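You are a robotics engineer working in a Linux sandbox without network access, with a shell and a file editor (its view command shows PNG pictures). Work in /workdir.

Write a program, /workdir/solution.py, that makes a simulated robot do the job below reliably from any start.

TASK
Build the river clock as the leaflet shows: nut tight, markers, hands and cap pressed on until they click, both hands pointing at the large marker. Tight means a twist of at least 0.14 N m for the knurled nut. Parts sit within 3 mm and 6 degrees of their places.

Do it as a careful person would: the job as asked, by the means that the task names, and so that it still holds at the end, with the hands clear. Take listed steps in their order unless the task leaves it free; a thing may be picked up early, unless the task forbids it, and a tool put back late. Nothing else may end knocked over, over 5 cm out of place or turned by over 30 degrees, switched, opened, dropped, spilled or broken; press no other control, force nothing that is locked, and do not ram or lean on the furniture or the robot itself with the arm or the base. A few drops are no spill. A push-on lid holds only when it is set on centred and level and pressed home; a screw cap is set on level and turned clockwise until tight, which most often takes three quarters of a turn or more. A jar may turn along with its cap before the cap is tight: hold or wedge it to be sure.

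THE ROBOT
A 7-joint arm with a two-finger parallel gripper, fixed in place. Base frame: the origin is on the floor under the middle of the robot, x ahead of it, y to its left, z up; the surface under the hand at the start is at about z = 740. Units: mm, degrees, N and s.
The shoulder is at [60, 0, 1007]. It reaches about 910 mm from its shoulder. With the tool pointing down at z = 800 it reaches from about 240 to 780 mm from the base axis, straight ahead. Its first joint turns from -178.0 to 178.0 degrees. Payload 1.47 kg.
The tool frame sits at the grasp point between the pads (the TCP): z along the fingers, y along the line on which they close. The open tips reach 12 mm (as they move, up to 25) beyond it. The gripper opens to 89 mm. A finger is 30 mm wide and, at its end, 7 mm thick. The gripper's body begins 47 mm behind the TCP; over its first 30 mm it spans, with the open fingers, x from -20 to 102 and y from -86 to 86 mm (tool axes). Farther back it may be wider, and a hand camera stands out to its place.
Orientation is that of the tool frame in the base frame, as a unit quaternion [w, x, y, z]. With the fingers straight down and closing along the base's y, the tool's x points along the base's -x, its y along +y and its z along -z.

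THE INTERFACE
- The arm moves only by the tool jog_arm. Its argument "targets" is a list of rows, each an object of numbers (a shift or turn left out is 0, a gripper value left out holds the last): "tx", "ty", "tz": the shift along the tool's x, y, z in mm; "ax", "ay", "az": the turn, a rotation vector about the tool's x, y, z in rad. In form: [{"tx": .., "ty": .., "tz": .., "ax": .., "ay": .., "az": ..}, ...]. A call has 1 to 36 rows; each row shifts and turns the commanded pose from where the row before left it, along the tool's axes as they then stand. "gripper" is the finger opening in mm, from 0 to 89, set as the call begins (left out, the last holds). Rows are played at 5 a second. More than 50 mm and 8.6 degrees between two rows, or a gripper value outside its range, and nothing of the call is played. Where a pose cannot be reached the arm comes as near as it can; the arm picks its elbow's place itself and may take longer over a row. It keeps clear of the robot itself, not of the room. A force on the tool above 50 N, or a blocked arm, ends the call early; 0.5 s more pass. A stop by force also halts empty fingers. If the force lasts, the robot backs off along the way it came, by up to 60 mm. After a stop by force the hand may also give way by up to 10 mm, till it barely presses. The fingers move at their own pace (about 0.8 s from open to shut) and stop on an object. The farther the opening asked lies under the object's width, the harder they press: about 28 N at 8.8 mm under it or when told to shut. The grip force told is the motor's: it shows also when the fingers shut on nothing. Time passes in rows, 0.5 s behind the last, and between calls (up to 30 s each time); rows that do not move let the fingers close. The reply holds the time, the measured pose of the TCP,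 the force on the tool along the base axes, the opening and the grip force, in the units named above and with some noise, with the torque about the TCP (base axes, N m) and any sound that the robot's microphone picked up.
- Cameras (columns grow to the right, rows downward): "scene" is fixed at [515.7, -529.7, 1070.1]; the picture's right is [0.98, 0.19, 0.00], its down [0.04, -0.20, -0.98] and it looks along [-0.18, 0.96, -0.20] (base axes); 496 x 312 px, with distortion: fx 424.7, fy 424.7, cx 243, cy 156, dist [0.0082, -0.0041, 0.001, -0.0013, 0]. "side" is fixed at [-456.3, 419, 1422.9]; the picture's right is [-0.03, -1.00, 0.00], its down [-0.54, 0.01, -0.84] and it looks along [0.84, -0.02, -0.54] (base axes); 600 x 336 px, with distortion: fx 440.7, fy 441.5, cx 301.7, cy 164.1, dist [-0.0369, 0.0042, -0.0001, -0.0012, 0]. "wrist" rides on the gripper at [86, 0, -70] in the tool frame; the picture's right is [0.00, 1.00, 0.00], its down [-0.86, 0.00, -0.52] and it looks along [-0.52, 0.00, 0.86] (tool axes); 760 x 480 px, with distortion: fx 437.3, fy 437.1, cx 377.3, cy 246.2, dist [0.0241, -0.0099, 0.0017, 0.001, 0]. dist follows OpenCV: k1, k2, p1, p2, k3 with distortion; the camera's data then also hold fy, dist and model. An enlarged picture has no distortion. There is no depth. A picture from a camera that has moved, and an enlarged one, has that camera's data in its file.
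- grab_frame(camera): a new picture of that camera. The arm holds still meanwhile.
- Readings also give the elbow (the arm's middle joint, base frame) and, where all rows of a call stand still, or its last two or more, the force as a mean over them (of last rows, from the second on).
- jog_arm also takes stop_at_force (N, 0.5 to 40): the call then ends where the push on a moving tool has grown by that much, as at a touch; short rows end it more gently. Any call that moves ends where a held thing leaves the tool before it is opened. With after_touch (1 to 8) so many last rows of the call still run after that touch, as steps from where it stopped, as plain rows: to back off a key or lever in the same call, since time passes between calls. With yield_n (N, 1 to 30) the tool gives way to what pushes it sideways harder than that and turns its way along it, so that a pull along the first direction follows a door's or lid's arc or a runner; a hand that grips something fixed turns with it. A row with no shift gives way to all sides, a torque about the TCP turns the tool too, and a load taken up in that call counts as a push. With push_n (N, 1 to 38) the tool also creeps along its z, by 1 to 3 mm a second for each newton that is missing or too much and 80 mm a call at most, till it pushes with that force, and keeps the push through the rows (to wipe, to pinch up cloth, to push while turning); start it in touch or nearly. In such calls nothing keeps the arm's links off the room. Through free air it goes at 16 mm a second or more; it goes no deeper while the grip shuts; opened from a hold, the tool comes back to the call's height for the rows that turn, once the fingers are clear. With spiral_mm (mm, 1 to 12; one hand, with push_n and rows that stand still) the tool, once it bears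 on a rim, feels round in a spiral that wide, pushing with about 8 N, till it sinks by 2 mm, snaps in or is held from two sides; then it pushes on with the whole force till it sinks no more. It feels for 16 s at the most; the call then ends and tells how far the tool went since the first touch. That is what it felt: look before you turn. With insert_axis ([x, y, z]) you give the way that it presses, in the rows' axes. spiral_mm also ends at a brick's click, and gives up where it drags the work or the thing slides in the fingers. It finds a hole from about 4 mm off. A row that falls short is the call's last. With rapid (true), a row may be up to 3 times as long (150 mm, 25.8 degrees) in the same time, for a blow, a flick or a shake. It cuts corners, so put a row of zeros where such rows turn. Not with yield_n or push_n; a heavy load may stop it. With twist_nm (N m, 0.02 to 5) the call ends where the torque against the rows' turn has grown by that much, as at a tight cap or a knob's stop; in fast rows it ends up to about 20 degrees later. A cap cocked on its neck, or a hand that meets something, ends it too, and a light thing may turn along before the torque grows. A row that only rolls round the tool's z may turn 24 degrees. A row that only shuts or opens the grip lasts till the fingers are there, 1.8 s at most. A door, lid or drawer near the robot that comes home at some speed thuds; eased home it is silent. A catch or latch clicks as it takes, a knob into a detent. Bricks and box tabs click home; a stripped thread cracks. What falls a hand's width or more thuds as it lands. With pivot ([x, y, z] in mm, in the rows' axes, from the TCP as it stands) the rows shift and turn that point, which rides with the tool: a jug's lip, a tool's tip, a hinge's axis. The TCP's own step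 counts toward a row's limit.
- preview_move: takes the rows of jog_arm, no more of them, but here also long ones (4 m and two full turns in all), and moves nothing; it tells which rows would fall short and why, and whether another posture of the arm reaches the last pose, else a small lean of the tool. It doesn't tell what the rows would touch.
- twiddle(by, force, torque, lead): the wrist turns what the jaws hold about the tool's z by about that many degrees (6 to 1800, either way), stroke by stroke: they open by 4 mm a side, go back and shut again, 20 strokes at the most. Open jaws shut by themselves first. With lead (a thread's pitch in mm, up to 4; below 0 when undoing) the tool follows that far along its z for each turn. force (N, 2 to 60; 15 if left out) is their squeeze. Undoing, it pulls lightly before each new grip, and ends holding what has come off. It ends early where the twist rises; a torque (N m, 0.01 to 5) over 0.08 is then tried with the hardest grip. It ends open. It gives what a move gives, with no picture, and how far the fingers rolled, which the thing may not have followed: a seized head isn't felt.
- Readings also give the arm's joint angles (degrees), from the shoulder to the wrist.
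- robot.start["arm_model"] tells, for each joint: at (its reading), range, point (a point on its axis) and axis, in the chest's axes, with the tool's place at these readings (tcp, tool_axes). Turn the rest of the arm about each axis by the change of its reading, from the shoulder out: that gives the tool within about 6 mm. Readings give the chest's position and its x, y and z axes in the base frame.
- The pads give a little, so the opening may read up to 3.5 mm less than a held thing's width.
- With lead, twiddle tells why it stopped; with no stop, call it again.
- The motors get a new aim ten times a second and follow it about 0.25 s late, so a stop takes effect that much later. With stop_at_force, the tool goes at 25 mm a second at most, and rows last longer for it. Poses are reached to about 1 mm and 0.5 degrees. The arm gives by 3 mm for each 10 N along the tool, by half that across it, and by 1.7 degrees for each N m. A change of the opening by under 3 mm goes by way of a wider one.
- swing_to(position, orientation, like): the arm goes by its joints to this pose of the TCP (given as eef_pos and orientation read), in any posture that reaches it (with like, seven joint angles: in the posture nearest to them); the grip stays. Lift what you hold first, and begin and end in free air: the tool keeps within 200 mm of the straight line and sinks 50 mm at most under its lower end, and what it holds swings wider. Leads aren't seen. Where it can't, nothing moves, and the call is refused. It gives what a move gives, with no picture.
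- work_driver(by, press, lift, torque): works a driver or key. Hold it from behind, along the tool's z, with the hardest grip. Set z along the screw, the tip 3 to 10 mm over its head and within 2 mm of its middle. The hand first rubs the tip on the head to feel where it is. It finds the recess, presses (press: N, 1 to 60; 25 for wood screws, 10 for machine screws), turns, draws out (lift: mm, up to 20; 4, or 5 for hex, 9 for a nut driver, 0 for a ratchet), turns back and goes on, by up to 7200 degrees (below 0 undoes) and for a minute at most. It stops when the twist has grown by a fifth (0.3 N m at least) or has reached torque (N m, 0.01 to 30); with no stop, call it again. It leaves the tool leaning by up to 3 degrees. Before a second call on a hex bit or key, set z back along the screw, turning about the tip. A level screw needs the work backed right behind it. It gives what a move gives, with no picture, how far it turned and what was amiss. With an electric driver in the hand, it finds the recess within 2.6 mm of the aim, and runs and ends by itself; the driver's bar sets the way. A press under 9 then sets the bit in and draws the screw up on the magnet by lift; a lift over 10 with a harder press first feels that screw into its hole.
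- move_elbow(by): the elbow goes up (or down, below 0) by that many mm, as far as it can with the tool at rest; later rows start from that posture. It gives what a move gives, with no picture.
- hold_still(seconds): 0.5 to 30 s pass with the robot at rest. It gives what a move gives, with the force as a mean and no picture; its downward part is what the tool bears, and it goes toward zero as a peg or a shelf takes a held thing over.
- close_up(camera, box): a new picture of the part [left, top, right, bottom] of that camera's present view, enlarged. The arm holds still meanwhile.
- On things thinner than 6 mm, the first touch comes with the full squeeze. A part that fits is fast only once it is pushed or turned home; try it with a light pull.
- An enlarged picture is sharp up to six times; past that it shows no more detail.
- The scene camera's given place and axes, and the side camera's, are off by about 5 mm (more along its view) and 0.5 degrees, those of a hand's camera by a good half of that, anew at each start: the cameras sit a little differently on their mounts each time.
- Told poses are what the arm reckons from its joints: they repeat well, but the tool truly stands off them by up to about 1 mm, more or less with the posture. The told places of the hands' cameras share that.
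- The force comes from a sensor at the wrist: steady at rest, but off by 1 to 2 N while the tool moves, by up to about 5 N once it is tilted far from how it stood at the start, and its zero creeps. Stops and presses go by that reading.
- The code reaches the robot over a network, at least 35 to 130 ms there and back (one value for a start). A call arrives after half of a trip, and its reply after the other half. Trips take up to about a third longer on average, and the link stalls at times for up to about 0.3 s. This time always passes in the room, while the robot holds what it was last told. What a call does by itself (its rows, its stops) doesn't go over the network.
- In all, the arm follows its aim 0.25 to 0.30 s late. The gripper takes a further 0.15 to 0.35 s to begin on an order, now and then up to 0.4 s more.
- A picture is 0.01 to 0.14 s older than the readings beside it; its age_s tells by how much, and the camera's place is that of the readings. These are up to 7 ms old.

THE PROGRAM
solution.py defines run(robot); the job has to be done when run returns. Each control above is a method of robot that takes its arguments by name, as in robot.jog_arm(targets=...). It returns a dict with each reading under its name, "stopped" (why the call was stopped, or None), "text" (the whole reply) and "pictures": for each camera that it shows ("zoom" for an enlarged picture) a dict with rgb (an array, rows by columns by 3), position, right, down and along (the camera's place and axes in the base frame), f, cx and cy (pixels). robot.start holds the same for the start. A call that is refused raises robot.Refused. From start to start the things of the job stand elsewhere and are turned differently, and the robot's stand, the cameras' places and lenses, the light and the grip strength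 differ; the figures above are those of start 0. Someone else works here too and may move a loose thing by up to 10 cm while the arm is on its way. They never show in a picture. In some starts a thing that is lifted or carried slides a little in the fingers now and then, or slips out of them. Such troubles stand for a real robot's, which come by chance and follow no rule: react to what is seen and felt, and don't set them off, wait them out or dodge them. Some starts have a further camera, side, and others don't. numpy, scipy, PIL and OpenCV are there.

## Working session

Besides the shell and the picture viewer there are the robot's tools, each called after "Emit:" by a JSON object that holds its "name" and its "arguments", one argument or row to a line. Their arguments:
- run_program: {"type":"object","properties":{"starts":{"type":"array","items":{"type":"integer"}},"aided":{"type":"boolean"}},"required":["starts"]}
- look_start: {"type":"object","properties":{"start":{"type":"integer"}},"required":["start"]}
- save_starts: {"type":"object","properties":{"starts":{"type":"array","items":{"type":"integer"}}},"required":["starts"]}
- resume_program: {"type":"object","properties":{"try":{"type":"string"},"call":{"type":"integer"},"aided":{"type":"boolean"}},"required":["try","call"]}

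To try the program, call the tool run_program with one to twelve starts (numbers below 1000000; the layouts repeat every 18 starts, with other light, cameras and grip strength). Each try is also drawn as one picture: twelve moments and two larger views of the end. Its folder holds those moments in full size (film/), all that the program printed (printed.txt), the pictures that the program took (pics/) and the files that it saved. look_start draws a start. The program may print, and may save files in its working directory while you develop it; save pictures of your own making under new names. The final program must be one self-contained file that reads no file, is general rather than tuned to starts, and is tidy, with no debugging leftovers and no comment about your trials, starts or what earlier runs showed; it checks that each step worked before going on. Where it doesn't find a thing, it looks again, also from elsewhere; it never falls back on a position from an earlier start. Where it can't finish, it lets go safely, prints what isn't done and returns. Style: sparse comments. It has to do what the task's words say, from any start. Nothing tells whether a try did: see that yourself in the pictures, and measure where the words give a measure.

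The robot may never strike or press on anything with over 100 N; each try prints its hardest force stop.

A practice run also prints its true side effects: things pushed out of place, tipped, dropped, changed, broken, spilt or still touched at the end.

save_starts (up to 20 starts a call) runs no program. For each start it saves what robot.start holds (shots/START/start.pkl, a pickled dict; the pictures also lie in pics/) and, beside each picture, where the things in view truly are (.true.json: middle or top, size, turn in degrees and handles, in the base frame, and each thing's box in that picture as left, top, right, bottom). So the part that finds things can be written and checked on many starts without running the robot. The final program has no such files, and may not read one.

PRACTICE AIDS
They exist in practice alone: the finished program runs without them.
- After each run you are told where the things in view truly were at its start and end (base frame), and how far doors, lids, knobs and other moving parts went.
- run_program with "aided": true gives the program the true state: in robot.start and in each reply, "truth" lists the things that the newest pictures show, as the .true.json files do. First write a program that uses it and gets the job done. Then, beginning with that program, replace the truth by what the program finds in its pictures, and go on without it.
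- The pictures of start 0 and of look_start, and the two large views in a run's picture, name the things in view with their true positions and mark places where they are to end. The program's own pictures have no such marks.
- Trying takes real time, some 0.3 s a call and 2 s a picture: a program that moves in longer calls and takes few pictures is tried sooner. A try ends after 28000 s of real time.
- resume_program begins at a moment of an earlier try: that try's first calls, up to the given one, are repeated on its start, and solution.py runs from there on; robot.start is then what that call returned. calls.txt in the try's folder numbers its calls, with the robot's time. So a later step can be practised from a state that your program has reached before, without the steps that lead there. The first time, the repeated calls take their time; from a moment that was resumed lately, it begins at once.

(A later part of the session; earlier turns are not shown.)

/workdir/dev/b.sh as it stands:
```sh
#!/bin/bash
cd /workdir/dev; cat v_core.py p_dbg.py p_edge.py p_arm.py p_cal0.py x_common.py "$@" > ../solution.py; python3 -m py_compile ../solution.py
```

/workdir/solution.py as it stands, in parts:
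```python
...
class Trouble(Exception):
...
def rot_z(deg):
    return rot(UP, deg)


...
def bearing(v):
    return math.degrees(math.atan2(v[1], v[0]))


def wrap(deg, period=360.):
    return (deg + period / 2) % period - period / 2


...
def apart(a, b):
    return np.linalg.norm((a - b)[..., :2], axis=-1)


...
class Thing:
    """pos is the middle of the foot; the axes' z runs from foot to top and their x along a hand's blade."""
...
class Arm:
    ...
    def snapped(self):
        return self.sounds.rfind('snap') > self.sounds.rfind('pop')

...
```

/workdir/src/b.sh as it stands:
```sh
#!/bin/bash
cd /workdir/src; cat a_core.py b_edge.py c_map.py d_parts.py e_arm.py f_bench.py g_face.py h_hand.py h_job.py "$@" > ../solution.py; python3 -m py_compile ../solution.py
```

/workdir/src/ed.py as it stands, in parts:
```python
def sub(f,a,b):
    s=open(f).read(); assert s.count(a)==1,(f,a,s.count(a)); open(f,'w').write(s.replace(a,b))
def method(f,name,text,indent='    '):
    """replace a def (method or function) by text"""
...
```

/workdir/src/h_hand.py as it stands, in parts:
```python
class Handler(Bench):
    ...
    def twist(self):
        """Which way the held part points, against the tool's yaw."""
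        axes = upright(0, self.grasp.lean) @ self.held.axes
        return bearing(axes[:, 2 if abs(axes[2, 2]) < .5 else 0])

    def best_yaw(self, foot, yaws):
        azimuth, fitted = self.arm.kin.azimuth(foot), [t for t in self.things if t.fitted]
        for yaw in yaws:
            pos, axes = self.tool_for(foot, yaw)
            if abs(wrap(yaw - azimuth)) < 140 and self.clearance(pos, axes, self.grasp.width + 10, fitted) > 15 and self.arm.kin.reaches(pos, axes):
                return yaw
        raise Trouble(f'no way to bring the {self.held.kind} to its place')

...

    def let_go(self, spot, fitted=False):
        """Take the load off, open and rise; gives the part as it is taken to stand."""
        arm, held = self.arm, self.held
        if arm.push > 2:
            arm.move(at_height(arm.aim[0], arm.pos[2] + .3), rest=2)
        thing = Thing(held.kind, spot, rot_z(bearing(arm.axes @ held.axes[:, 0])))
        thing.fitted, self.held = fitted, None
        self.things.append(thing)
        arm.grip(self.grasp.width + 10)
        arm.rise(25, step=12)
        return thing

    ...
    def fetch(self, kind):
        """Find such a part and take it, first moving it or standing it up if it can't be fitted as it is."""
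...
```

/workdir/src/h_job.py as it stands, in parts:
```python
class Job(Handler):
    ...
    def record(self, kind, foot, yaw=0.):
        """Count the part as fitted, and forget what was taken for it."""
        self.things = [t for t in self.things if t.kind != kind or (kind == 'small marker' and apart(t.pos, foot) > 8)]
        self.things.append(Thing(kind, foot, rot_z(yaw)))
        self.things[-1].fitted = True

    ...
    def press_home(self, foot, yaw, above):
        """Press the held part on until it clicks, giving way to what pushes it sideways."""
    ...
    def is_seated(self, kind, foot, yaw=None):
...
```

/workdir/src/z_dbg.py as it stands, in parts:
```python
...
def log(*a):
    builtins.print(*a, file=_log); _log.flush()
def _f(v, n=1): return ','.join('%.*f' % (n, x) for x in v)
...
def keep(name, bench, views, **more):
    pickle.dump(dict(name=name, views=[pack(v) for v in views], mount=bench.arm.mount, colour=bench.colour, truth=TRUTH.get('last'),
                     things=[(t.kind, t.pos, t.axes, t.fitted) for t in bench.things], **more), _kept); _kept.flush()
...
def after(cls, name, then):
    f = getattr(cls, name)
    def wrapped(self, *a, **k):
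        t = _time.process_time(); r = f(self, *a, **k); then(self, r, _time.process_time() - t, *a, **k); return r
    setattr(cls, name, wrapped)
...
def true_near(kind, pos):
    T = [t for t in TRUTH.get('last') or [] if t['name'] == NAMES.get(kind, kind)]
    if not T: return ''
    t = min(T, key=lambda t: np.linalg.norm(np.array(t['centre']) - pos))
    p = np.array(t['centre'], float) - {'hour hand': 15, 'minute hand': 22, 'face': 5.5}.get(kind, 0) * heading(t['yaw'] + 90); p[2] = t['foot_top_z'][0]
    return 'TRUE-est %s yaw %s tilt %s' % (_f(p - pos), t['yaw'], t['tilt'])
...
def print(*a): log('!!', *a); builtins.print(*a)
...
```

```bash
cd /workdir/src; cat h_job.py; cat z_dbg.py z_face.py lab.py show.py ed.py
```

```text
class Job(Handler):
    """The steps of the leaflet."""

    def __init__(self, robot):
        super().__init__(robot)
        self.pinched = []
        self.clicked = []

    def prepare(self):
        self.find_jig()
        for _ in range(3):
            if not all(self.one(kind) for kind in ('face', 'leaflet', 'block')):
                self.survey()
        if not self.one('face'):
            raise Trouble('the face is not in sight')
        jig = self.one('jig')
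        for turn in (0, -40, 40):
            views = self.close_ups(jig.spot(0, 0, 6), jig.yaw + 90 + turn, 0, 185, 62, 89)
            jig.pos, jig.axes, share = fit_edges(views, jig_edges, jig.pos, jig.axes, [3, 3, .5, 0, 0, 2], (3.5, 2, 1.2, .6, .4))
            if share > .4:
                jig.fitted = True
                return
        raise Trouble('the nest cannot be made out')

    def clear_jig(self):
        self.clear(lambda t: t.kind != 'movement' and gaps([self.one('jig')], t.middle[None])[0].min() < 0)

    def seat_movement(self):
        jig = self.one('jig')
        self.clear_jig()
        self.fetch('movement')
        if self.lower(jig.pos, self.best_yaw(jig.pos, jig.yaw + np.array([90, 0, 180])), 10, 3) > 3:
            raise Trouble('the movement does not go into the nest')
        movement = self.let_go(jig.pos)
        views = self.close_ups(jig.spot(0, 0, 30), jig.yaw + 90, 0, 190, 52, 66)
        movement.pos, movement.axes, share = fit_edges(views, movement_edges, jig.pos, jig.axes, [2, 2, .5, 0, 0, 2])
        if share < .4 or apart(movement.pos, jig.pos) > 2.5:
            raise Trouble('the movement does not sit in the nest')
        movement.pos[2], movement.fitted = jig.pos[2], True

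    def sight_face(self, turn=0):
        face = self.one('face')
        self.go(*self.viewpoint(face.spot(0, 0, 14), self.one('jig').yaw + 90 + turn, 0, 215), width=80)
        return self.fit_dots(face, self.sight_dots(self.arm.look(), face))

    def look_at_face(self):
        if not any(self.sight_face(turn) for turn in (0, -60, 60)):
            raise Trouble('the face is not where it was')

    def pinch_path(self, pinch):
        """Poses from over the rest to clear of the jig, each with the fingers' opening."""
        face, movement, axes = self.one('face'), self.one('movement'), self.one('jig').axes
        carry = [pinch.carrying(at_height(face.pos + (movement.pos - face.pos) * s, 840), rot_z(face.yaw + wrap(bearing(axes[:, 0]) - face.yaw) * s))
                 for s in (.33, .66)]
        parts = [*pinch.picking(face), carry, *pinch.placing(movement.pos, axes)]
        return [(*pose, width) for part, width in zip(parts, (36, 36, 36, 22, 14, 14, 14, 14, 23)) for pose in part]

    def rank_pinches(self):
        """Ways to take the face that the arm reaches, with the low points that the gripper sweeps, best first."""
        face, kin, ranked = self.one('face'), self.arm.kin, []
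        fixed = [t for t in self.things if t.kind in ('jig', 'block', 'leaflet')] + [rest_of(face)]
        loose = [t for t in self.things if t.kind in SHAPES and not t.fitted]
        for pinch in (Pinch(angle, side) for angle in range(165, 355, 5) for side in (1, -1)):
            path = self.pinch_path(pinch)
            points = np.vstack([pos + tool_points(width) @ axes.T for pos, axes, width in path])
            points = points[points[:, 2] < TABLE + 42]
            distance, depth = gaps(fixed, points)
            room = np.where(depth > -1, distance, 99).min()
            margin = kin.margin([pose[:2] for pose in path]) if room > 1.5 else -1
            if margin > 5:
                ranked.append((min(margin, 25) + 2 * min(room, 5) - 4 * sum(touches(t, points) for t in loose), pinch, points))
        return [r[1:] for r in sorted(ranked, key=lambda r: -r[0])]

    def reach_for_face(self):
        """Bring the gripper, turned on its side, over the rim of the face."""
        arm, face = self.arm, self.one('face')
        for pinch, points in [r for r in self.rank_pinches() if all(abs(r[0].angle - a) > 7 for a in self.pinched)][:6]:
            self.keep_out = points[::7]
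            self.clear(lambda t: touches(t, points))
            path = [pose[:2] for pose in self.pinch_path(pinch)]
            if self.change_posture(*path[0], 36) and arm.can_follow(path):
                self.pinched.append(pinch.angle)
                if not self.fit_dots(face, self.sight_dots(arm.look(), face)):
                    break
                face.pos[2] = TABLE + 24
                return pinch
        raise Trouble('the face cannot be reached')

    def carry_face(self, pinch):
        """Pinch the face and leave it on the shaft, or else back on its rest."""
        arm = self.arm
        down, under, lift, close, up = pinch.picking(self.one('face'))
        if arm.jog(down, rest=1) and arm.jog(under, step=8, rest=1, stop_at_force=6.):
            arm.jog(lift, turn=5, rest=1)
            arm.grip(22)
            arm.jog(close, turn=5, rest=1)
            if abs(arm.grip(0, rest=3) - 13) < 3:
                if arm.jog(up, step=10, turn=3) and self.thread_face(pinch):
                    return
                if arm.width < 10:
                    arm.jog([(arm.pos - 30 * arm.axes[:, 2] + rise * UP, arm.axes) for rise in (5, 90)], step=15)
                    raise Trouble('the face slipped out of the fingers')
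                arm.jog(up[::-1] + close, step=10, turn=3)
            arm.grip(22)
            arm.jog(lift[-1:], turn=5)
            arm.grip(36)
            arm.jog(lift[::-1], turn=5)
        arm.jog(under[:1] + down[::-1], step=15)
        raise Trouble('the face could not be brought onto the shaft')

    def sight_held_face(self, pinch):
        """Measure how the face sits in the pinch; gives the shaft's foot as the same pictures show it."""
        arm, movement = self.arm, self.one('movement')
        views = [arm.look()] + [arm.enlarge(np.array([377, row]), np.array([127, 80])) for row in (80, 220, 400)]
        axes = arm.axes @ pinch.hold[1].T
        pos, axes = sight_rim(views, arm.pos - axes @ pinch.hold[0], axes)
        pinch.hold = (arm.pos - pos) @ axes, axes.T @ arm.axes
        shaft = fit_edges(views[2:3], turned([(5, 19, 43.5)] + SHAFT[1:], spacing=.3), movement.pos, np.eye(3), [0, 3, 3, 0, 0, 0],
                          (3, 2, 1.2, .6, .4), rot_z(bearing(movement.pos - views[0].pos)))
        return at_height(shaft.pos, movement.pos[2]), heading(bearing(movement.pos - views[0].pos))

    def thread_face(self, pinch):
        """Lower the held face over the shaft, feeling for it along the line of sight, and slip out from under it."""
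        arm, jig, movement = self.arm, self.one('jig'), self.one('movement')
        (pos, tool), = pinch.placing(movement.pos, jig.axes)[0]
        if not arm.jog([(pos + 8 * UP, tool), (pos, tool)], step=20, turn=4, rest=2):
            return False
        arm.true_up()
        shaft, ray = self.sight_held_face(pinch)
        for along in (0, -2.5, 2.5, -5, 5):
            over, thread, leave = pinch.placing(shaft + along * ray, jig.axes)
            arm.jog(over, step=8, turn=3, rest=1)
            arm.true_up()
            short = arm.feel(thread, 4., step=3, turn=2)
            if arm.width < 10:
                return False
            if short < 5:
                face = self.one('face')
                self.things = [t for t in self.things if t.kind != 'rest'] + [rest_of(face)]
                face.pos, face.axes = movement.pos + 18 * UP, jig.axes
                arm.grip(23)
                arm.jog(leave[:3], step=5, turn=3, stop_at_force=8.)
                arm.jog(leave[2:])
                return True
        arm.jog(over, step=8, turn=3)
        return False

    def face_is_seated(self):
        face, jig = self.one('face'), self.one('jig')
        return (self.sight_face() and apart(face.pos, self.one('movement').pos) < 3 and abs(face.pos[2] - jig.pos[2] - 18) < 1.5
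                and abs(wrap(face.yaw - jig.yaw)) < 3.5)

    def square_face(self):
        """Push the flat into line with the sides of the open fingers, just over the fence."""
        arm, jig = self.arm, self.one('jig')
        axes, height = upright(jig.yaw + 90), 29.5 + tip_reach(66)
        self.go(jig.spot(0, -104, height + 22), axes, width=66)
        if arm.move(jig.spot(0, -104, height), step=8, stop_at_force=4.):
            arm.move(jig.spot(0, -87.5, height), step=1.5, stop_at_force=3.)
        arm.jog([(jig.spot(0, -100, height + rise), axes) for rise in (0, 30)], step=10)

    def seat_face(self):
        if apart(self.one('face').pos, self.one('movement').pos) > 15:
            self.clear_jig()
            self.look_at_face()
            if abs(self.one('face').pos[2] - TABLE - 24) > 4:
                raise Trouble('the face is off its rest')
            self.carry_face(self.reach_for_face())
            self.turn_upright()
        for _ in range(3):
            if self.face_is_seated():
                self.one('face').fitted = True
                return
            self.square_face()
        raise Trouble('the face does not lie on the movement')

    def look_at_shaft(self, stack=(), half=26):
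        """Measure the shaft, with the parts that are on it as (radius, bottom, top); gives the pictures."""
        movement, top = self.one('movement'), max([33] + [s[2] for s in stack])
        sections = list(stack) + [(radius, max(low, top), high) for radius, low, high in SHAFT if high > top + 2]
        views = self.close_ups(movement.spot(0, 0, 50), self.one('jig').yaw + 90, 0, 165, half, 50)
        fit = fit_edges(views, turned(sections, spacing=.5), movement.pos, movement.axes, [1.5, 1.5, .4, 0, 0, 0], (1.6, 1, .6, .4))
        if fit.share > .5:
            movement.pos = at_height(fit.pos, movement.pos[2])
        return views

    def record(self, kind, foot, yaw=0.):
        """Count the part as fitted, and forget what was taken for it."""
        self.things = [t for t in self.things if t.kind != kind or (kind == 'small marker' and apart(t.pos, foot) > 8)]
        self.things.append(Thing(kind, foot, rot_z(yaw)))
        self.things[-1].fitted = True

    def washer_is_on(self):
        views, foot = self.look_at_shaft(), self.one('movement').spot(0, 0, 32)
        fit = fit_edges(views, lambda eye: ring(12.5, 2), foot, np.eye(3), [1, 1, 1, 0, 0, 0], (2, 1.2, .6, .4))
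        return fit.share > .68 and np.linalg.norm(fit.pos - foot) < 2.5

    def seat_washer(self):
        movement = self.one('movement')
        if not self.washer_is_on():
            self.fetch('washer')
            foot = movement.spot(0, 0, 32)
            if self.lower(foot, self.best_yaw(foot, self.one('jig').yaw + np.array([90, 60, 120, 30])), 39, 9) > 9:
                raise Trouble('the washer does not go on the shaft')
            self.let_go(foot)
            if not self.washer_is_on():
                raise Trouble('the washer does not lie on the face')
        self.record('washer', movement.spot(0, 0, 32))

    def nut_height(self):
        """How high the nut is on the shaft, or None."""
        views, movement = self.look_at_shaft(STACK[:1]), self.one('movement')
        fit = max((fit_edges(views, SHAPES['nut'].edges, movement.spot(0, 0, height), np.eye(3), [.5, .5, 1, 0, 0, 0], (1.3, .7, .4))
                   for height in (34, 36.5, 39, 41.5)), key=lambda f: f.share)
        covered, area = match_outline(views, [brass_mask(view, fit.pos) for view in views], Thing('nut', fit.pos))
        return fit.pos[2] - movement.pos[2] if covered > .15 * area else None

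    def grip_nut(self, yaw):
        """Take a new hold with the wrist wound back."""
        arm, pos = self.arm, self.one('movement').spot(0, 0, 36.6 + tip_reach(22))
        arm.grip(32)
        arm.roll(wrap(yaw - yaw_and_lean(arm.aim[1])[0] - 120) + 120)
        arm.move(pos, upright(yaw), step=10, rest=1)
        arm.true_up()
        arm.move(pos, upright(yaw), rest=3)
        arm.zero()
        if abs(arm.grip(0) - 22) > 2.5:
            raise Trouble('the fingers missed the nut')

    def tighten(self, yaw):
        """Turn on slowly; the fingers ride over the knurl before they could strip the thread. Gives the twist reached."""
        arm, twists = self.arm, []
        self.grip_nut(yaw)
        arm.roll(-160, turn=6)
        for _ in range(14):
            arm.roll(-5, rest=1)
            twists.append(arm.twist)
        return sorted(twists)[-2]

    def seat_nut(self):
        arm, movement = self.arm, self.one('movement')
        yaw, twists = arm.kin.azimuth(movement.pos) + 115, [0]
        if self.nut_height() is None:
            self.fetch('nut')
            if self.lower(movement.spot(0, 0, 39.5), yaw, 32, 3) > 3:
                raise Trouble('the nut does not reach the thread')
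            self.held = None
            arm.rise(-1.5)
            arm.roll(-230, lead=1., twist_nm=.08)
        else:
            self.go(movement.spot(0, 0, 85 + tip_reach(32)), upright(yaw), width=32)
        self.record('nut', movement.spot(0, 0, 34))
        for _ in range(16):
            self.grip_nut(yaw)
            if not arm.roll(-230, lead=1., twist_nm=.08):
                twists.append(self.tighten(yaw))
            if max(twists) > .165 or sum(twist > .1 for twist in twists) == 3:
                break
        arm.grip(32)
        arm.rise(45, step=15)
        height = self.nut_height()
        if max(twists) < .115 or height is None or height > 38:
            raise Trouble('the nut does not get tight')
        self.look_at_face()

    def press_home(self, foot, yaw, above):
        """Press the held part on until it clicks, giving way to what pushes it sideways."""
        arm, kind = self.arm, self.held.kind
        for _ in range(3):
            self.lower(foot, yaw, above, 2.5)
            for _ in range(12):
                if arm.snapped() or arm.push > 20:
                    break
                arm.move(arm.aim[0] + .12 * at_height(arm.force - arm.unloaded[0], 0) - 1.6 * UP, rest=1)
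            if arm.snapped():
                return self.let_go(foot)
            arm.move(at_height(arm.aim[0], arm.pos[2] + above), step=4, stop_at_force=6.)
        raise Trouble(f'the {kind} does not click')

    def is_seated(self, kind, foot, yaw=None):
        shape, azimuth = SHAPES[kind], self.one('jig').yaw + 90
        for turn in (0, -35):
            views = self.close_ups(foot + shape.height / 2 * UP, azimuth + turn, 0, 175, 25 if yaw is None else 55, 50)
            fit = fit_edges(views, shape.edges, foot, rot_z(yaw or 0), [2, 2, 2, 0, 0, 0 if yaw is None else 4])
            if fit.share > .45 and np.linalg.norm(fit.pos - foot) < 3 and abs(wrap(bearing(fit.axes[:, 0]) - (yaw or 0))) < 5:
                return True
        return False

    def click_on(self, kind, foot, above, yaws, yaw=None):
        """Press such a part on at foot, pointing along yaw if that is given, and see that it stays."""
        if not any(apart(foot, place) < 5 and name == kind for name, place in self.clicked):
            self.fetch(kind)
            self.press_home(foot, self.best_yaw(foot, yaws if yaw is None else [yaw - self.twist()]), above)
            self.clicked.append((kind, foot))
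        self.record(kind, foot, yaw or 0)
        if not self.is_seated(kind, foot, yaw):
            self.clicked.pop()
            self.things.pop()
            raise Trouble(f'the {kind} is not in its place')

    def seat_marker(self, kind, angle):
        self.look_at_face()
        face = self.one('face')
        foot = face.pos + 62 * heading(face.yaw + angle) + 6.7 * UP
        self.click_on(kind, foot, 11, face.yaw + 90 + np.array([0, -30, 30, -60, 60, -90, 90]))

    def seat_hand(self, kind, level):
        self.look_at_face()
        self.look_at_shaft(STACK[1:level])
        height = STACK[level][1]
        self.click_on(kind, self.one('movement').spot(0, 0, height), 71 - height, None, self.one('face').yaw + 90)

    def seat_cap(self):
        self.look_at_shaft(STACK[2:])
        self.click_on('cap', self.one('movement').spot(0, 0, 63.7), 8, self.one('jig').yaw + np.array([90, 60, 120]))

    def steps(self):
        markers = [(f'marker at {hour}', partial(self.seat_marker, 'large marker' if hour == 12 else 'small marker', 90 - 30 * hour))
                   for hour in (3, 6, 9, 12)]
        return [('movement', self.seat_movement), ('face', self.seat_face), ('washer', self.seat_washer), ('nut', self.seat_nut), *markers,
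                ('hour hand', partial(self.seat_hand, 'hour hand', 2)), ('minute hand', partial(self.seat_hand, 'minute hand', 3)),
                ('cap', self.seat_cap)]

    def persist(self, name, step):
        """Try a step until it works, getting free and looking over the bench again after each mishap."""
        for attempt in range(6):
            try:
                if attempt:
                    self.get_free()
                    self.blanks = []
                    self.survey()
                return step()
            except (Trouble, self.arm.robot.Refused) as trouble:
                print(f'{name}: {trouble}')
        raise Trouble(f'the {name} could not be fitted')

    def withdraw(self):
        for _ in range(3):
            try:
                self.get_free()
                break
            except (Trouble, self.arm.robot.Refused) as trouble:
                print(trouble)
        self.arm.move(at_height(self.arm.aim[0], max(self.arm.aim[0][2], TABLE + 250)))


def run(robot):
    job = Job(robot)
    left = job.steps()
    try:
        job.prepare()
        while left:
            job.persist(*left[0])
            left.pop(0)
        print('The clock is built.')
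    except (Trouble, robot.Refused) as trouble:
        print(f'Stopped: {trouble}. Not done: {", ".join(name for name, _ in left)}.')
    job.withdraw()
import builtins, pickle, sys, time as _time
_log = open('log.txt', 'w')
_STD = ('time','eef_pos','orientation','wrist_force','torque','grip_width','grip_force','joint angles','elbow','chest position','chest axes','mean force',"joints allow a turn about the tool's z of")
np.set_printoptions(precision=2, suppress=True, linewidth=200)
JOINTS = False
def log(*a):
    builtins.print(*a, file=_log); _log.flush()
def _f(v, n=1): return ','.join('%.*f' % (n, x) for x in v)
def short(l):
    return l.replace('the force on the tool changed by as much as was asked', 'TOUCH').replace("; the commanded pose now lies on the row's line, as far along as the tool got", '')
_read = Arm.read; CALLS = [-1]
def _traced(a, r):
    _read(a, r); CALLS[0] += 1
    fr = sys._getframe(1); names = []
    while fr and len(names) < 3 and fr.f_code.co_name not in ('run', '<module>'):
        if fr.f_code.co_name not in ('jog', 'move', 'rise', 'wrapped'): names.append(fr.f_code.co_name)
        fr = fr.f_back
    d = (a.pos - a.aim[0]).round(1) if hasattr(a, 'aim') else ''
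    log(' #%d %.0f' % (CALLS[0], r['time']), '<'.join(names[:2]), _f(a.pos), 'y%.1f,%.1f' % tuple(wrap(np.array(yaw_and_lean(a.axes)))), 'd', _f(d), 'F', _f(a.force), 'T', _f(a.torque, 2), 'w', r['grip_width'], round(r['grip_force']),
        *(['j', _f(r['joint angles'], 0)] if JOINTS else []), *[short(l) for l in r['text'].split('\n') if l.split(':')[0] not in _STD])
Arm.read = _traced
TRUTH = {}
class _Spy:
    def __init__(self, robot): self.r = robot; self.start = robot.start; self.Refused = robot.Refused
    def __getattr__(self, name):
        def call(**k):
            r = getattr(self.r, name)(**k)
            if name == 'preview_move': CALLS[0] += 1; log('preview', r['text'][:600].replace('\n', ' | '), list(r))
            if name in ('grab_frame', 'close_up'): CALLS[0] += 1; TRUTH['last'] = r.get('truth', [])
            return r
        return call
_init = Arm.__init__
Arm.__init__ = lambda self, robot: _init(self, _Spy(robot))
def pack(v):
    return dict(pic=dict(rgb=v.rgb.astype(np.uint8), position=v.told[0], right=v.told[1][:, 0], down=v.told[1][:, 1], along=v.told[1][:, 2], f=v.f[0], fy=v.f[1], cx=v.c[0], cy=v.c[1], dist=v.dist), tool=v.tool)
_kept = open('keep.pkl', 'wb')
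def keep(name, bench, views, **more):
    pickle.dump(dict(name=name, views=[pack(v) for v in views], mount=bench.arm.mount, colour=bench.colour, truth=TRUTH.get('last'),
                     things=[(t.kind, t.pos, t.axes, t.fitted) for t in bench.things], **more), _kept); _kept.flush()
def spy(bench, P, half, cam='scene'):
    robot = bench.arm.robot
    v = View(robot.start['pictures'][cam] if cam in robot.start['pictures'] else robot.grab_frame(camera=cam)['pictures'][cam], None, np.zeros(6))
    u = v.project(np.array(P, float)); h = half * v.scale(np.array(P, float)); w = h * v.size[0] / v.size[1]
    return View(robot.close_up(camera=cam, box=[int(max(0, u[0] - w)), int(max(0, u[1] - h)), int(min(v.size[0], u[0] + w)), int(min(v.size[1], u[1] + h))])['pictures']['zoom'], None, np.zeros(6))
def show_things(b):
    for t in b.things: log('   ', t.kind, _f(t.pos), 'yaw %.1f' % t.yaw, '' if t.standing else 'AXIS ' + _f(t.axes[:, 2], 2), 'fitted' * t.fitted)
def after(cls, name, then):
    f = getattr(cls, name)
    def wrapped(self, *a, **k):
        t = _time.process_time(); r = f(self, *a, **k); then(self, r, _time.process_time() - t, *a, **k); return r
    setattr(cls, name, wrapped)
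NAMES = {'face': 'clock face', 'movement': 'clock movement', 'nut': 'knurled nut', 'cap': 'center cap', 'small marker': 'small hour marker', 'large marker': 'large hour marker'}
def true_near(kind, pos):
    T = [t for t in TRUTH.get('last') or [] if t['name'] == NAMES.get(kind, kind)]
    if not T: return ''
    t = min(T, key=lambda t: np.linalg.norm(np.array(t['centre']) - pos))
    p = np.array(t['centre'], float) - {'hour hand': 15, 'minute hand': 22, 'face': 5.5}.get(kind, 0) * heading(t['yaw'] + 90); p[2] = t['foot_top_z'][0]
    return 'TRUE-est %s yaw %s tilt %s' % (_f(p - pos), t['yaw'], t['tilt'])
def _tilt(axes): return math.degrees(math.acos(min(1, abs(axes[2, 2]))))
after(Bench, 'map_parts', lambda b, r, t, s: (log('parts %.1fs' % t), show_things(b), keep('survey', b, s.views)))
after(Bench, 'fit_dots', lambda b, r, t, f, s, **a: (log('* face', r, _f(f.pos, 2), '%.2f' % f.yaw, [len(x[1]) for x in s], true_near('face', f.pos), *(['mount', _f(b.arm.mount, 3)] if a else []))))
after(Handler, 'locate', lambda b, r, t, th, v: (log('* locate', r, th.kind, _f(th.pos), '%.1f' % th.yaw, 'axis', _f(th.axes[:, 2]), true_near(th.kind, th.pos)), keep('locate ' + th.kind, b, v, guess=(th.pos, th.axes))))
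def _hold(b, r, t):
    a, h = b.arm, b.held; view, fit = r; pos = a.pos + a.axes @ h.pos
    log('* hold', h.kind, _f(h.pos), 'fit', _f((fit.pos - pos) @ a.axes), 'turn', _f(np.degrees(Rotation.from_matrix(a.axes.T @ fit.axes @ h.axes.T).as_rotvec())), '%.2f' % fit.share, true_near(h.kind, pos))
    keep('hold ' + h.kind, b, [view], held=(h.pos, h.axes))
after(Handler, 'check_hold', _hold)
def _sight(b, r, t, pinch):
    a = b.arm; axes = a.axes @ pinch.hold[1].T; p = a.pos - axes @ pinch.hold[0]; p0, a0 = pinch.pose(np.zeros(3), np.eye(3))
    log('* held face', pinch.angle, pinch.side, 'offset', _f((p - a.pos) @ a.axes + p0 @ a0), 'yaw %.1f' % bearing(axes[:, 0]), true_near('face', p), 'shaft', _f(r[0] - b.one('movement').pos), 'ray', _f(r[1]))
after(Job, 'sight_held_face', _sight)
after(Job, 'look_at_shaft', lambda b, r, t, *a: log('* shaft', _f(b.one('movement').pos, 2), '%.2f' % r, true_near('movement', b.one('movement').pos)))
after(Job, 'check_seated', lambda b, r, t, th, foot, yaw=None: log('* seated', th.kind, _f(r.pos - foot), '%.1f' % wrap(bearing(r.axes[:, 0]) - (yaw or 0)), '%.2f' % r.share, true_near(th.kind, foot)))
after(Job, 'rank_pinches', lambda b, r, t: log('* pinches %.1fs' % t, [(p.angle, p.side) for p, _ in r[:8]]))
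after(Handler, 'lower', lambda b, r, t, *a, **k: log('* lowered %.1f' % r, b.arm.sounds))
after(Job, 'prepare', lambda b, r, t: log('* jig', _f(b.one('jig').pos, 2), '%.2f' % b.one('jig').yaw))
def print(*a): log('!!', *a); builtins.print(*a)
_close_ups = Bench.close_ups
def _cu(b, *a):
    v = _close_ups(b, *a); name = sys._getframe(1).f_code.co_name
    if name != 'inspect': keep(name, b, v)
    return v
Bench.close_ups = _cu
_steps = Job.steps
Job.steps = lambda self: _steps(self)[:2]
import time, pickle, glob, sys
for f in ('a_core','b_edge','c_map','d_parts','e_arm','f_bench','g_face','h_hand','h_job'):
    if glob.glob('/workdir/src/%s.py'%f): exec(compile(open('/workdir/src/%s.py'%f).read(),f,'exec'))
sys.path.append('/workdir/dev')
from data import survey as old_survey, truth as old_truth
from viz import tile
np.set_printoptions(precision=1,suppress=True,linewidth=200)
def sviews(s,keys=('s0','s1','s2')):
    S=old_survey(s)
    return [View(S[k],(np.array(S[k]['tcp']),np.array(S[k]['R']),88.7),np.zeros(6)) for k in keys]
def start(s): return pickle.load(open(f'/workdir/shots/{s}/start.pkl','rb'))
def foot(t):
    p=np.array(t['centre'],float); p[2]=t['foot_top_z'][0]
    return p-{'hour hand':15,'minute hand':22,'clock face':5.5}.get(t['name'],0)*heading(t['yaw']+90)
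def rundir(r):
    g=sorted(glob.glob('/workdir/runs/*' if r is None else '/workdir/runs/%s'%r)); return g[-1]
def kept(r=None):
    f=open(rundir(r)+'/keep.pkl','rb'); out=[]
    while True:
        try: k=pickle.load(f)
        except Exception: return out
        out.append(k)
def views_of(k): return [View(v['pic'],v['tool'],k['mount'] if v['tool'] is not None else np.zeros(6)) for v in k['views']]
def small(rgb,w,text='',gamma=.7):
    im=(255*(np.asarray(rgb)[...,::-1]/255.)**gamma).astype(np.uint8)
    im=cv2.resize(im,(w,int(w*im.shape[0]/im.shape[1])),interpolation=cv2.INTER_AREA); cv2.putText(im,text,(4,14),0,.5,(0,255,255),1); return im
def drawn(v,edges,colour=(0,255,0)):
    im=v.rgb.astype(np.uint8).copy()
    for u in v.project(edges[:,:3]): cv2.circle(im,(int(u[0]*8),int(u[1]*8)),12,colour,-1,cv2.LINE_AA,3)
    return im
def bench_of(k,s=0):
    b=(Job if 'Job' in globals() else Bench).__new__(Job if 'Job' in globals() else Bench); b.things=[]; b.colour=k['colour']; b.held=None; b.surveys=1
    for kind,p,a,f in k['things']: t=Thing(kind,p,a); t.fitted=f; b.things.append(t)
    return b
import json
def pic_view(run,n,width=6,mount=np.zeros(6)):
    f=sorted(glob.glob(rundir(run)+'/pics/%s*.png'%n))[-1]; p=json.load(open(f[:-4]+'.json')); p['rgb']=cv2.imread(f)[...,::-1]
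    v=View(p,None,mount); axes=v.told[1]@np.array([[0,1,0],[-.856,0,-.517],[-.517,0,.856]])
    v.tool=(v.told[0]-axes@[86,0,-70],axes,width); return v
from lab import *
a=sys.argv[1:]; o=dict(cols=3,w=520,run=None,gamma=.7)
while a and '=' in a[0]:
    k,v=a.pop(0).split('='); o[k]=v if k=='run' else eval(v)
K=kept(o['run']); ims=[]
for n in a:
    if n[0].isdigit(): ims.append(small(cv2.imread(sorted(glob.glob(rundir(o['run'])+'/pics/%s*.png'%n))[-1])[...,::-1],o['w'],n,o['gamma']))
    else:
        name,_,idx=n.partition(':'); ks=[k for k in K if k['name'].startswith(name)]
        for k in (ks if not idx else [ks[int(idx)]]): ims+=[small(v['pic']['rgb'],o['w'],k['name'],o['gamma']) for v in k['views']]
cv2.imwrite('/workdir/m1.png',tile(ims,o['cols']))
def sub(f,a,b):
    s=open(f).read(); assert s.count(a)==1,(f,a,s.count(a)); open(f,'w').write(s.replace(a,b))
def method(f,name,text,indent='    '):
    """replace a def (method or function) by text"""
    import re
    s=open(f).read(); m=re.search(r'^%sdef %s\(.*?(?=^\n*%s\S|^\n*\S|\Z)'%(indent,name,'' if False else indent+'(?=def |@)' if indent else ''),s[0:],re.S|re.M) if False else None
    lines=s.split('\n'); i=[k for k,l in enumerate(lines) if l.startswith(indent+'def '+name+'(')]; assert len(i)==1,(name,i); i=i[0]; j=i+1
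    while j<len(lines) and (not lines[j].strip() or lines[j].startswith(indent+' ')): j+=1
    while not lines[j-1].strip(): j-=1
    open(f,'w').write('\n'.join(lines[:i]+(text.strip('\n').split('\n') if text else [])+lines[j+(0 if text else 1):]))
```

```bash
cd /workdir/src; cat > q.py <<'EOF'
from ed import *
method('h_job.py','click_on','''
    def click_on(self, kind, foot, above, yaws, yaw=None):
        """Press such a part on at foot, pointing along yaw if that is given; what has clicked is never pulled at."""
        self.fetch(kind)
        part = self.press_home(foot, self.best_yaw(foot, yaws if yaw is None else [yaw - self.twist()]), above)
        if not self.arm.snapped():
            raise Trouble(f'the {kind} came loose again')
        part.fitted = True
        if not self.is_seated(kind, foot, yaw):
            self.doubts.append(f'the {kind} clicked but is not seen in its place')
''')
sub('h_job.py',"        self.clicked = []\n","        self.doubts = []\n")
sub('h_job.py',"""    def record(self, kind, foot, yaw=0.):
        \"\"\"Count the part as fitted, and forget what was taken for it.\"\"\"
        self.things = [t for t in self.things if t.kind != kind or (kind == 'small marker' and apart(t.pos, foot) > 8)]
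        self.things.append(Thing(kind, foot, rot_z(yaw)))
""","""    def record(self, kind, foot):
        \"\"\"Count the part as fitted, and forget what was taken for it.\"\"\"
        self.things = [t for t in self.things if t.kind != kind] + [Thing(kind, foot)]
""")
sub('h_job.py',"        print('The clock is built.')\n","        print('; '.join(job.doubts) or 'The clock is built.')\n")
sub('h_hand.py',"def let_go(self, spot, fitted=False):","def let_go(self, spot):")
sub('h_hand.py',"        thing.fitted, self.held = fitted, None\n","        self.held = None\n")
sub('z_dbg.py',"""    a, h = b.arm, b.held; view, fit = r; pos = a.pos + a.axes @ h.pos
    log('* hold', h.kind, _f(h.pos), 'fit', _f((fit.pos - pos) @ a.axes), 'turn', _f(np.degrees(Rotation.from_matrix(a.axes.T @ fit.axes @ h.axes.T).as_rotvec())), '%.2f' % fit.share, true_near(h.kind, pos))
    keep('hold ' + h.kind, b, [view], held=(h.pos, h.axes))
after(Handler, 'check_hold', _hold)""","""    a, h = b.arm, b.held; pos = a.pos + a.axes @ h.pos
    log('* hold', h.kind, _f(h.pos), 'slide,turn', _f(r), true_near(h.kind, pos))
    keep('hold ' + h.kind, b, LAST[-1:], held=(h.pos, h.axes))
after(Handler, 'sight_hold', _hold)
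LAST = []
def _enl(a, r, t, *k): LAST[:] = [r]
after(Arm, 'enlarge', _enl)
_fit_edges = fit_edges; FITS = []
def fit_edges(*a, **k):
    r = _fit_edges(*a, **k); FITS[:] = FITS[-5:] + [r]; return r""")
sub('z_dbg.py',"'%.2f' % r, true_near('movement'","'%.2f' % FITS[-1].share, true_near('movement'")
sub('z_dbg.py',"""after(Job, 'check_seated', lambda b, r, t, th, foot, yaw=None: log('* seated', th.kind, _f(r.pos - foot), '%.1f' % wrap(bearing(r.axes[:, 0]) - (yaw or 0)), '%.2f' % r.share, true_near(th.kind, foot)))""",
"""after(Job, 'is_seated', lambda b, r, t, kind, foot, yaw=None: log('* seated', r, kind, _f(FITS[-1].pos - foot), '%.1f' % wrap(bearing(FITS[-1].axes[:, 0]) - (yaw or 0)), '%.2f' % FITS[-1].share, true_near(kind, foot)))
after(Job, 'washer_is_on', lambda b, r, t: log('* washer on', r, '%.2f' % FITS[-1].share))
after(Job, 'nut_height', lambda b, r, t: log('* nut height', r))
after(Job, 'tighten', lambda b, r, t, y: log('* twist %.3f' % r))
after(Handler, 'take', lambda b, r, t, th, g: log('* took', th.kind, _f(g.pos), 'yaw %.0f lean %d w %.0f/%.0f' % g[1:]))""")
EOF
python3 q.py; ./b.sh z_dbg.py; python3 -m pyflakes ../solution.py 2>/dev/null | head; grep -n "seat_marker\|def twist" -n *.py | head
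```

```text
e_arm.py:111:    def twist(self):
h_hand.py:106:    def twist(self):
h_job.py:300:    def seat_marker(self, kind, angle):
h_job.py:317:        markers = [(f'marker at {hour}', partial(self.seat_marker, 'large marker' if hour == 12 else 'small marker', 90 - 30 * hour))
```

Emit:
{"name": "run_program", "arguments": {
  "starts": [15,9],
  "aided": true
}}

```text
start 15: the program ran to its end; ended at 616 s after 396 calls; force stops 0; side effects: none; picture: runs/033_start15/film.png
truly, at the start (base frame, mm): clock movement middle [645.0, -50.0, 774.0], turned -121.0 degrees; clock face middle [256.0, 428.0, 771.0], turned -43.0 degrees; washer middle [581.0, -1.0, 767.0], turned -135.0 degrees; large hour marker middle [380.0, 111.0, 748.0], turned -169.0 degrees; small hour marker middle [313.0, 182.0, 748.0], turned -17.0 degrees; small hour marker middle [474.0, 40.0, 746.0], turned -46.0 degrees; small hour marker middle [579.0, 241.0, 748.0], turned -27.0 degrees; knurled nut middle [520.0, 188.0, 744.0], turned 159.0 degrees; hour hand middle [653.0, 294.0, 744.0], turned -21.0 degrees; minute hand middle [677.0, 64.0, 744.0], turned -58.0 degrees; center cap middle [554.0, 273.0, 745.0], turned -173.0 degrees; drilled block middle [523.0, 57.0, 753.0], turned -45.0 degrees
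truly, at the end (base frame, mm): clock movement middle [414.0, 314.0, 786.0], turned -45.0 degrees; clock face middle [418.0, 318.0, 777.0], turned -46.0 degrees; washer middle [414.0, 314.0, 785.0], turned -136.0 degrees; large hour marker middle [459.0, 357.0, 785.0], turned 156.0 degrees; small hour marker middle [369.0, 271.0, 785.0], turned -9.0 degrees; small hour marker middle [371.0, 359.0, 785.0], turned -134.0 degrees; small hour marker middle [457.0, 270.0, 785.0], turned -8.0 degrees; knurled nut middle [414.0, 314.0, 790.0], turned -89.0 degrees; hour hand middle [424.0, 325.0, 802.0], turned -45.0 degrees; minute hand middle [430.0, 329.0, 811.0], turned -47.0 degrees; center cap middle [414.0, 314.0, 820.0], turned -157.0 degrees; leaflet middle [495.0, 547.0, 873.0], turned -46.0 degrees; drying rest middle [252.0, 424.0, 752.0], turned -55.0 degrees; drilled block middle [523.0, 57.0, 753.0], turned -45.0 degrees
The clock is built.

start 9: the program ran to its end; ended at 672 s after 439 calls; force stops 0; side effects: none; picture: runs/033_start9/film.png
truly, at the start (base frame, mm): clock movement middle [690.0, 62.0, 774.0], turned -78.0 degrees; clock face middle [221.0, 460.0, 771.0], turned -47.0 degrees; washer middle [502.0, 57.0, 767.0], turned -140.0 degrees; large hour marker middle [475.0, 180.0, 748.0], turned -128.0 degrees; small hour marker middle [390.0, 56.0, 748.0], turned 145.0 degrees; small hour marker middle [557.0, 32.0, 748.0], turned -66.0 degrees; small hour marker middle [527.0, -24.0, 748.0], turned -13.0 degrees; knurled nut middle [466.0, 225.0, 744.0], turned -175.0 degrees; hour hand middle [562.0, 242.0, 744.0], turned 110.0 degrees; minute hand middle [656.0, 213.0, 744.0], turned 4.0 degrees; center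 cap middle [497.0, 182.0, 745.0], turned -138.0 degrees; drilled block middle [450.0, 118.0, 753.0], turned -50.0 degrees; leaflet middle [599.0, 477.0, 873.0], turned -47.0 degrees; drying rest middle [217.0, 456.0, 752.0], turned -59.0 degrees
truly, at the end (base frame, mm): clock movement middle [378.0, 350.0, 786.0], turned -45.0 degrees; clock face middle [382.0, 354.0, 777.0], turned -47.0 degrees; washer middle [378.0, 350.0, 785.0], turned -137.0 degrees; large hour marker middle [423.0, 393.0, 785.0], turned 88.0 degrees; small hour marker middle [333.0, 308.0, 785.0], turned 179.0 degrees; small hour marker middle [421.0, 305.0, 785.0], turned -27.0 degrees; small hour marker middle [336.0, 395.0, 785.0], turned 34.0 degrees; knurled nut middle [378.0, 350.0, 790.0], turned -70.0 degrees; hour hand middle [389.0, 360.0, 802.0], turned -47.0 degrees; minute hand middle [394.0, 365.0, 811.0], turned -46.0 degrees; center cap middle [378.0, 350.0, 820.0], turned -115.0 degrees; leaflet middle [599.0, 477.0, 873.0], turned -47.0 degrees; drying rest middle [217.0, 456.0, 752.0], turned -59.0 degrees; drilled block middle [450.0, 118.0, 753.0], turned -50.0 degrees
The clock is built.
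```

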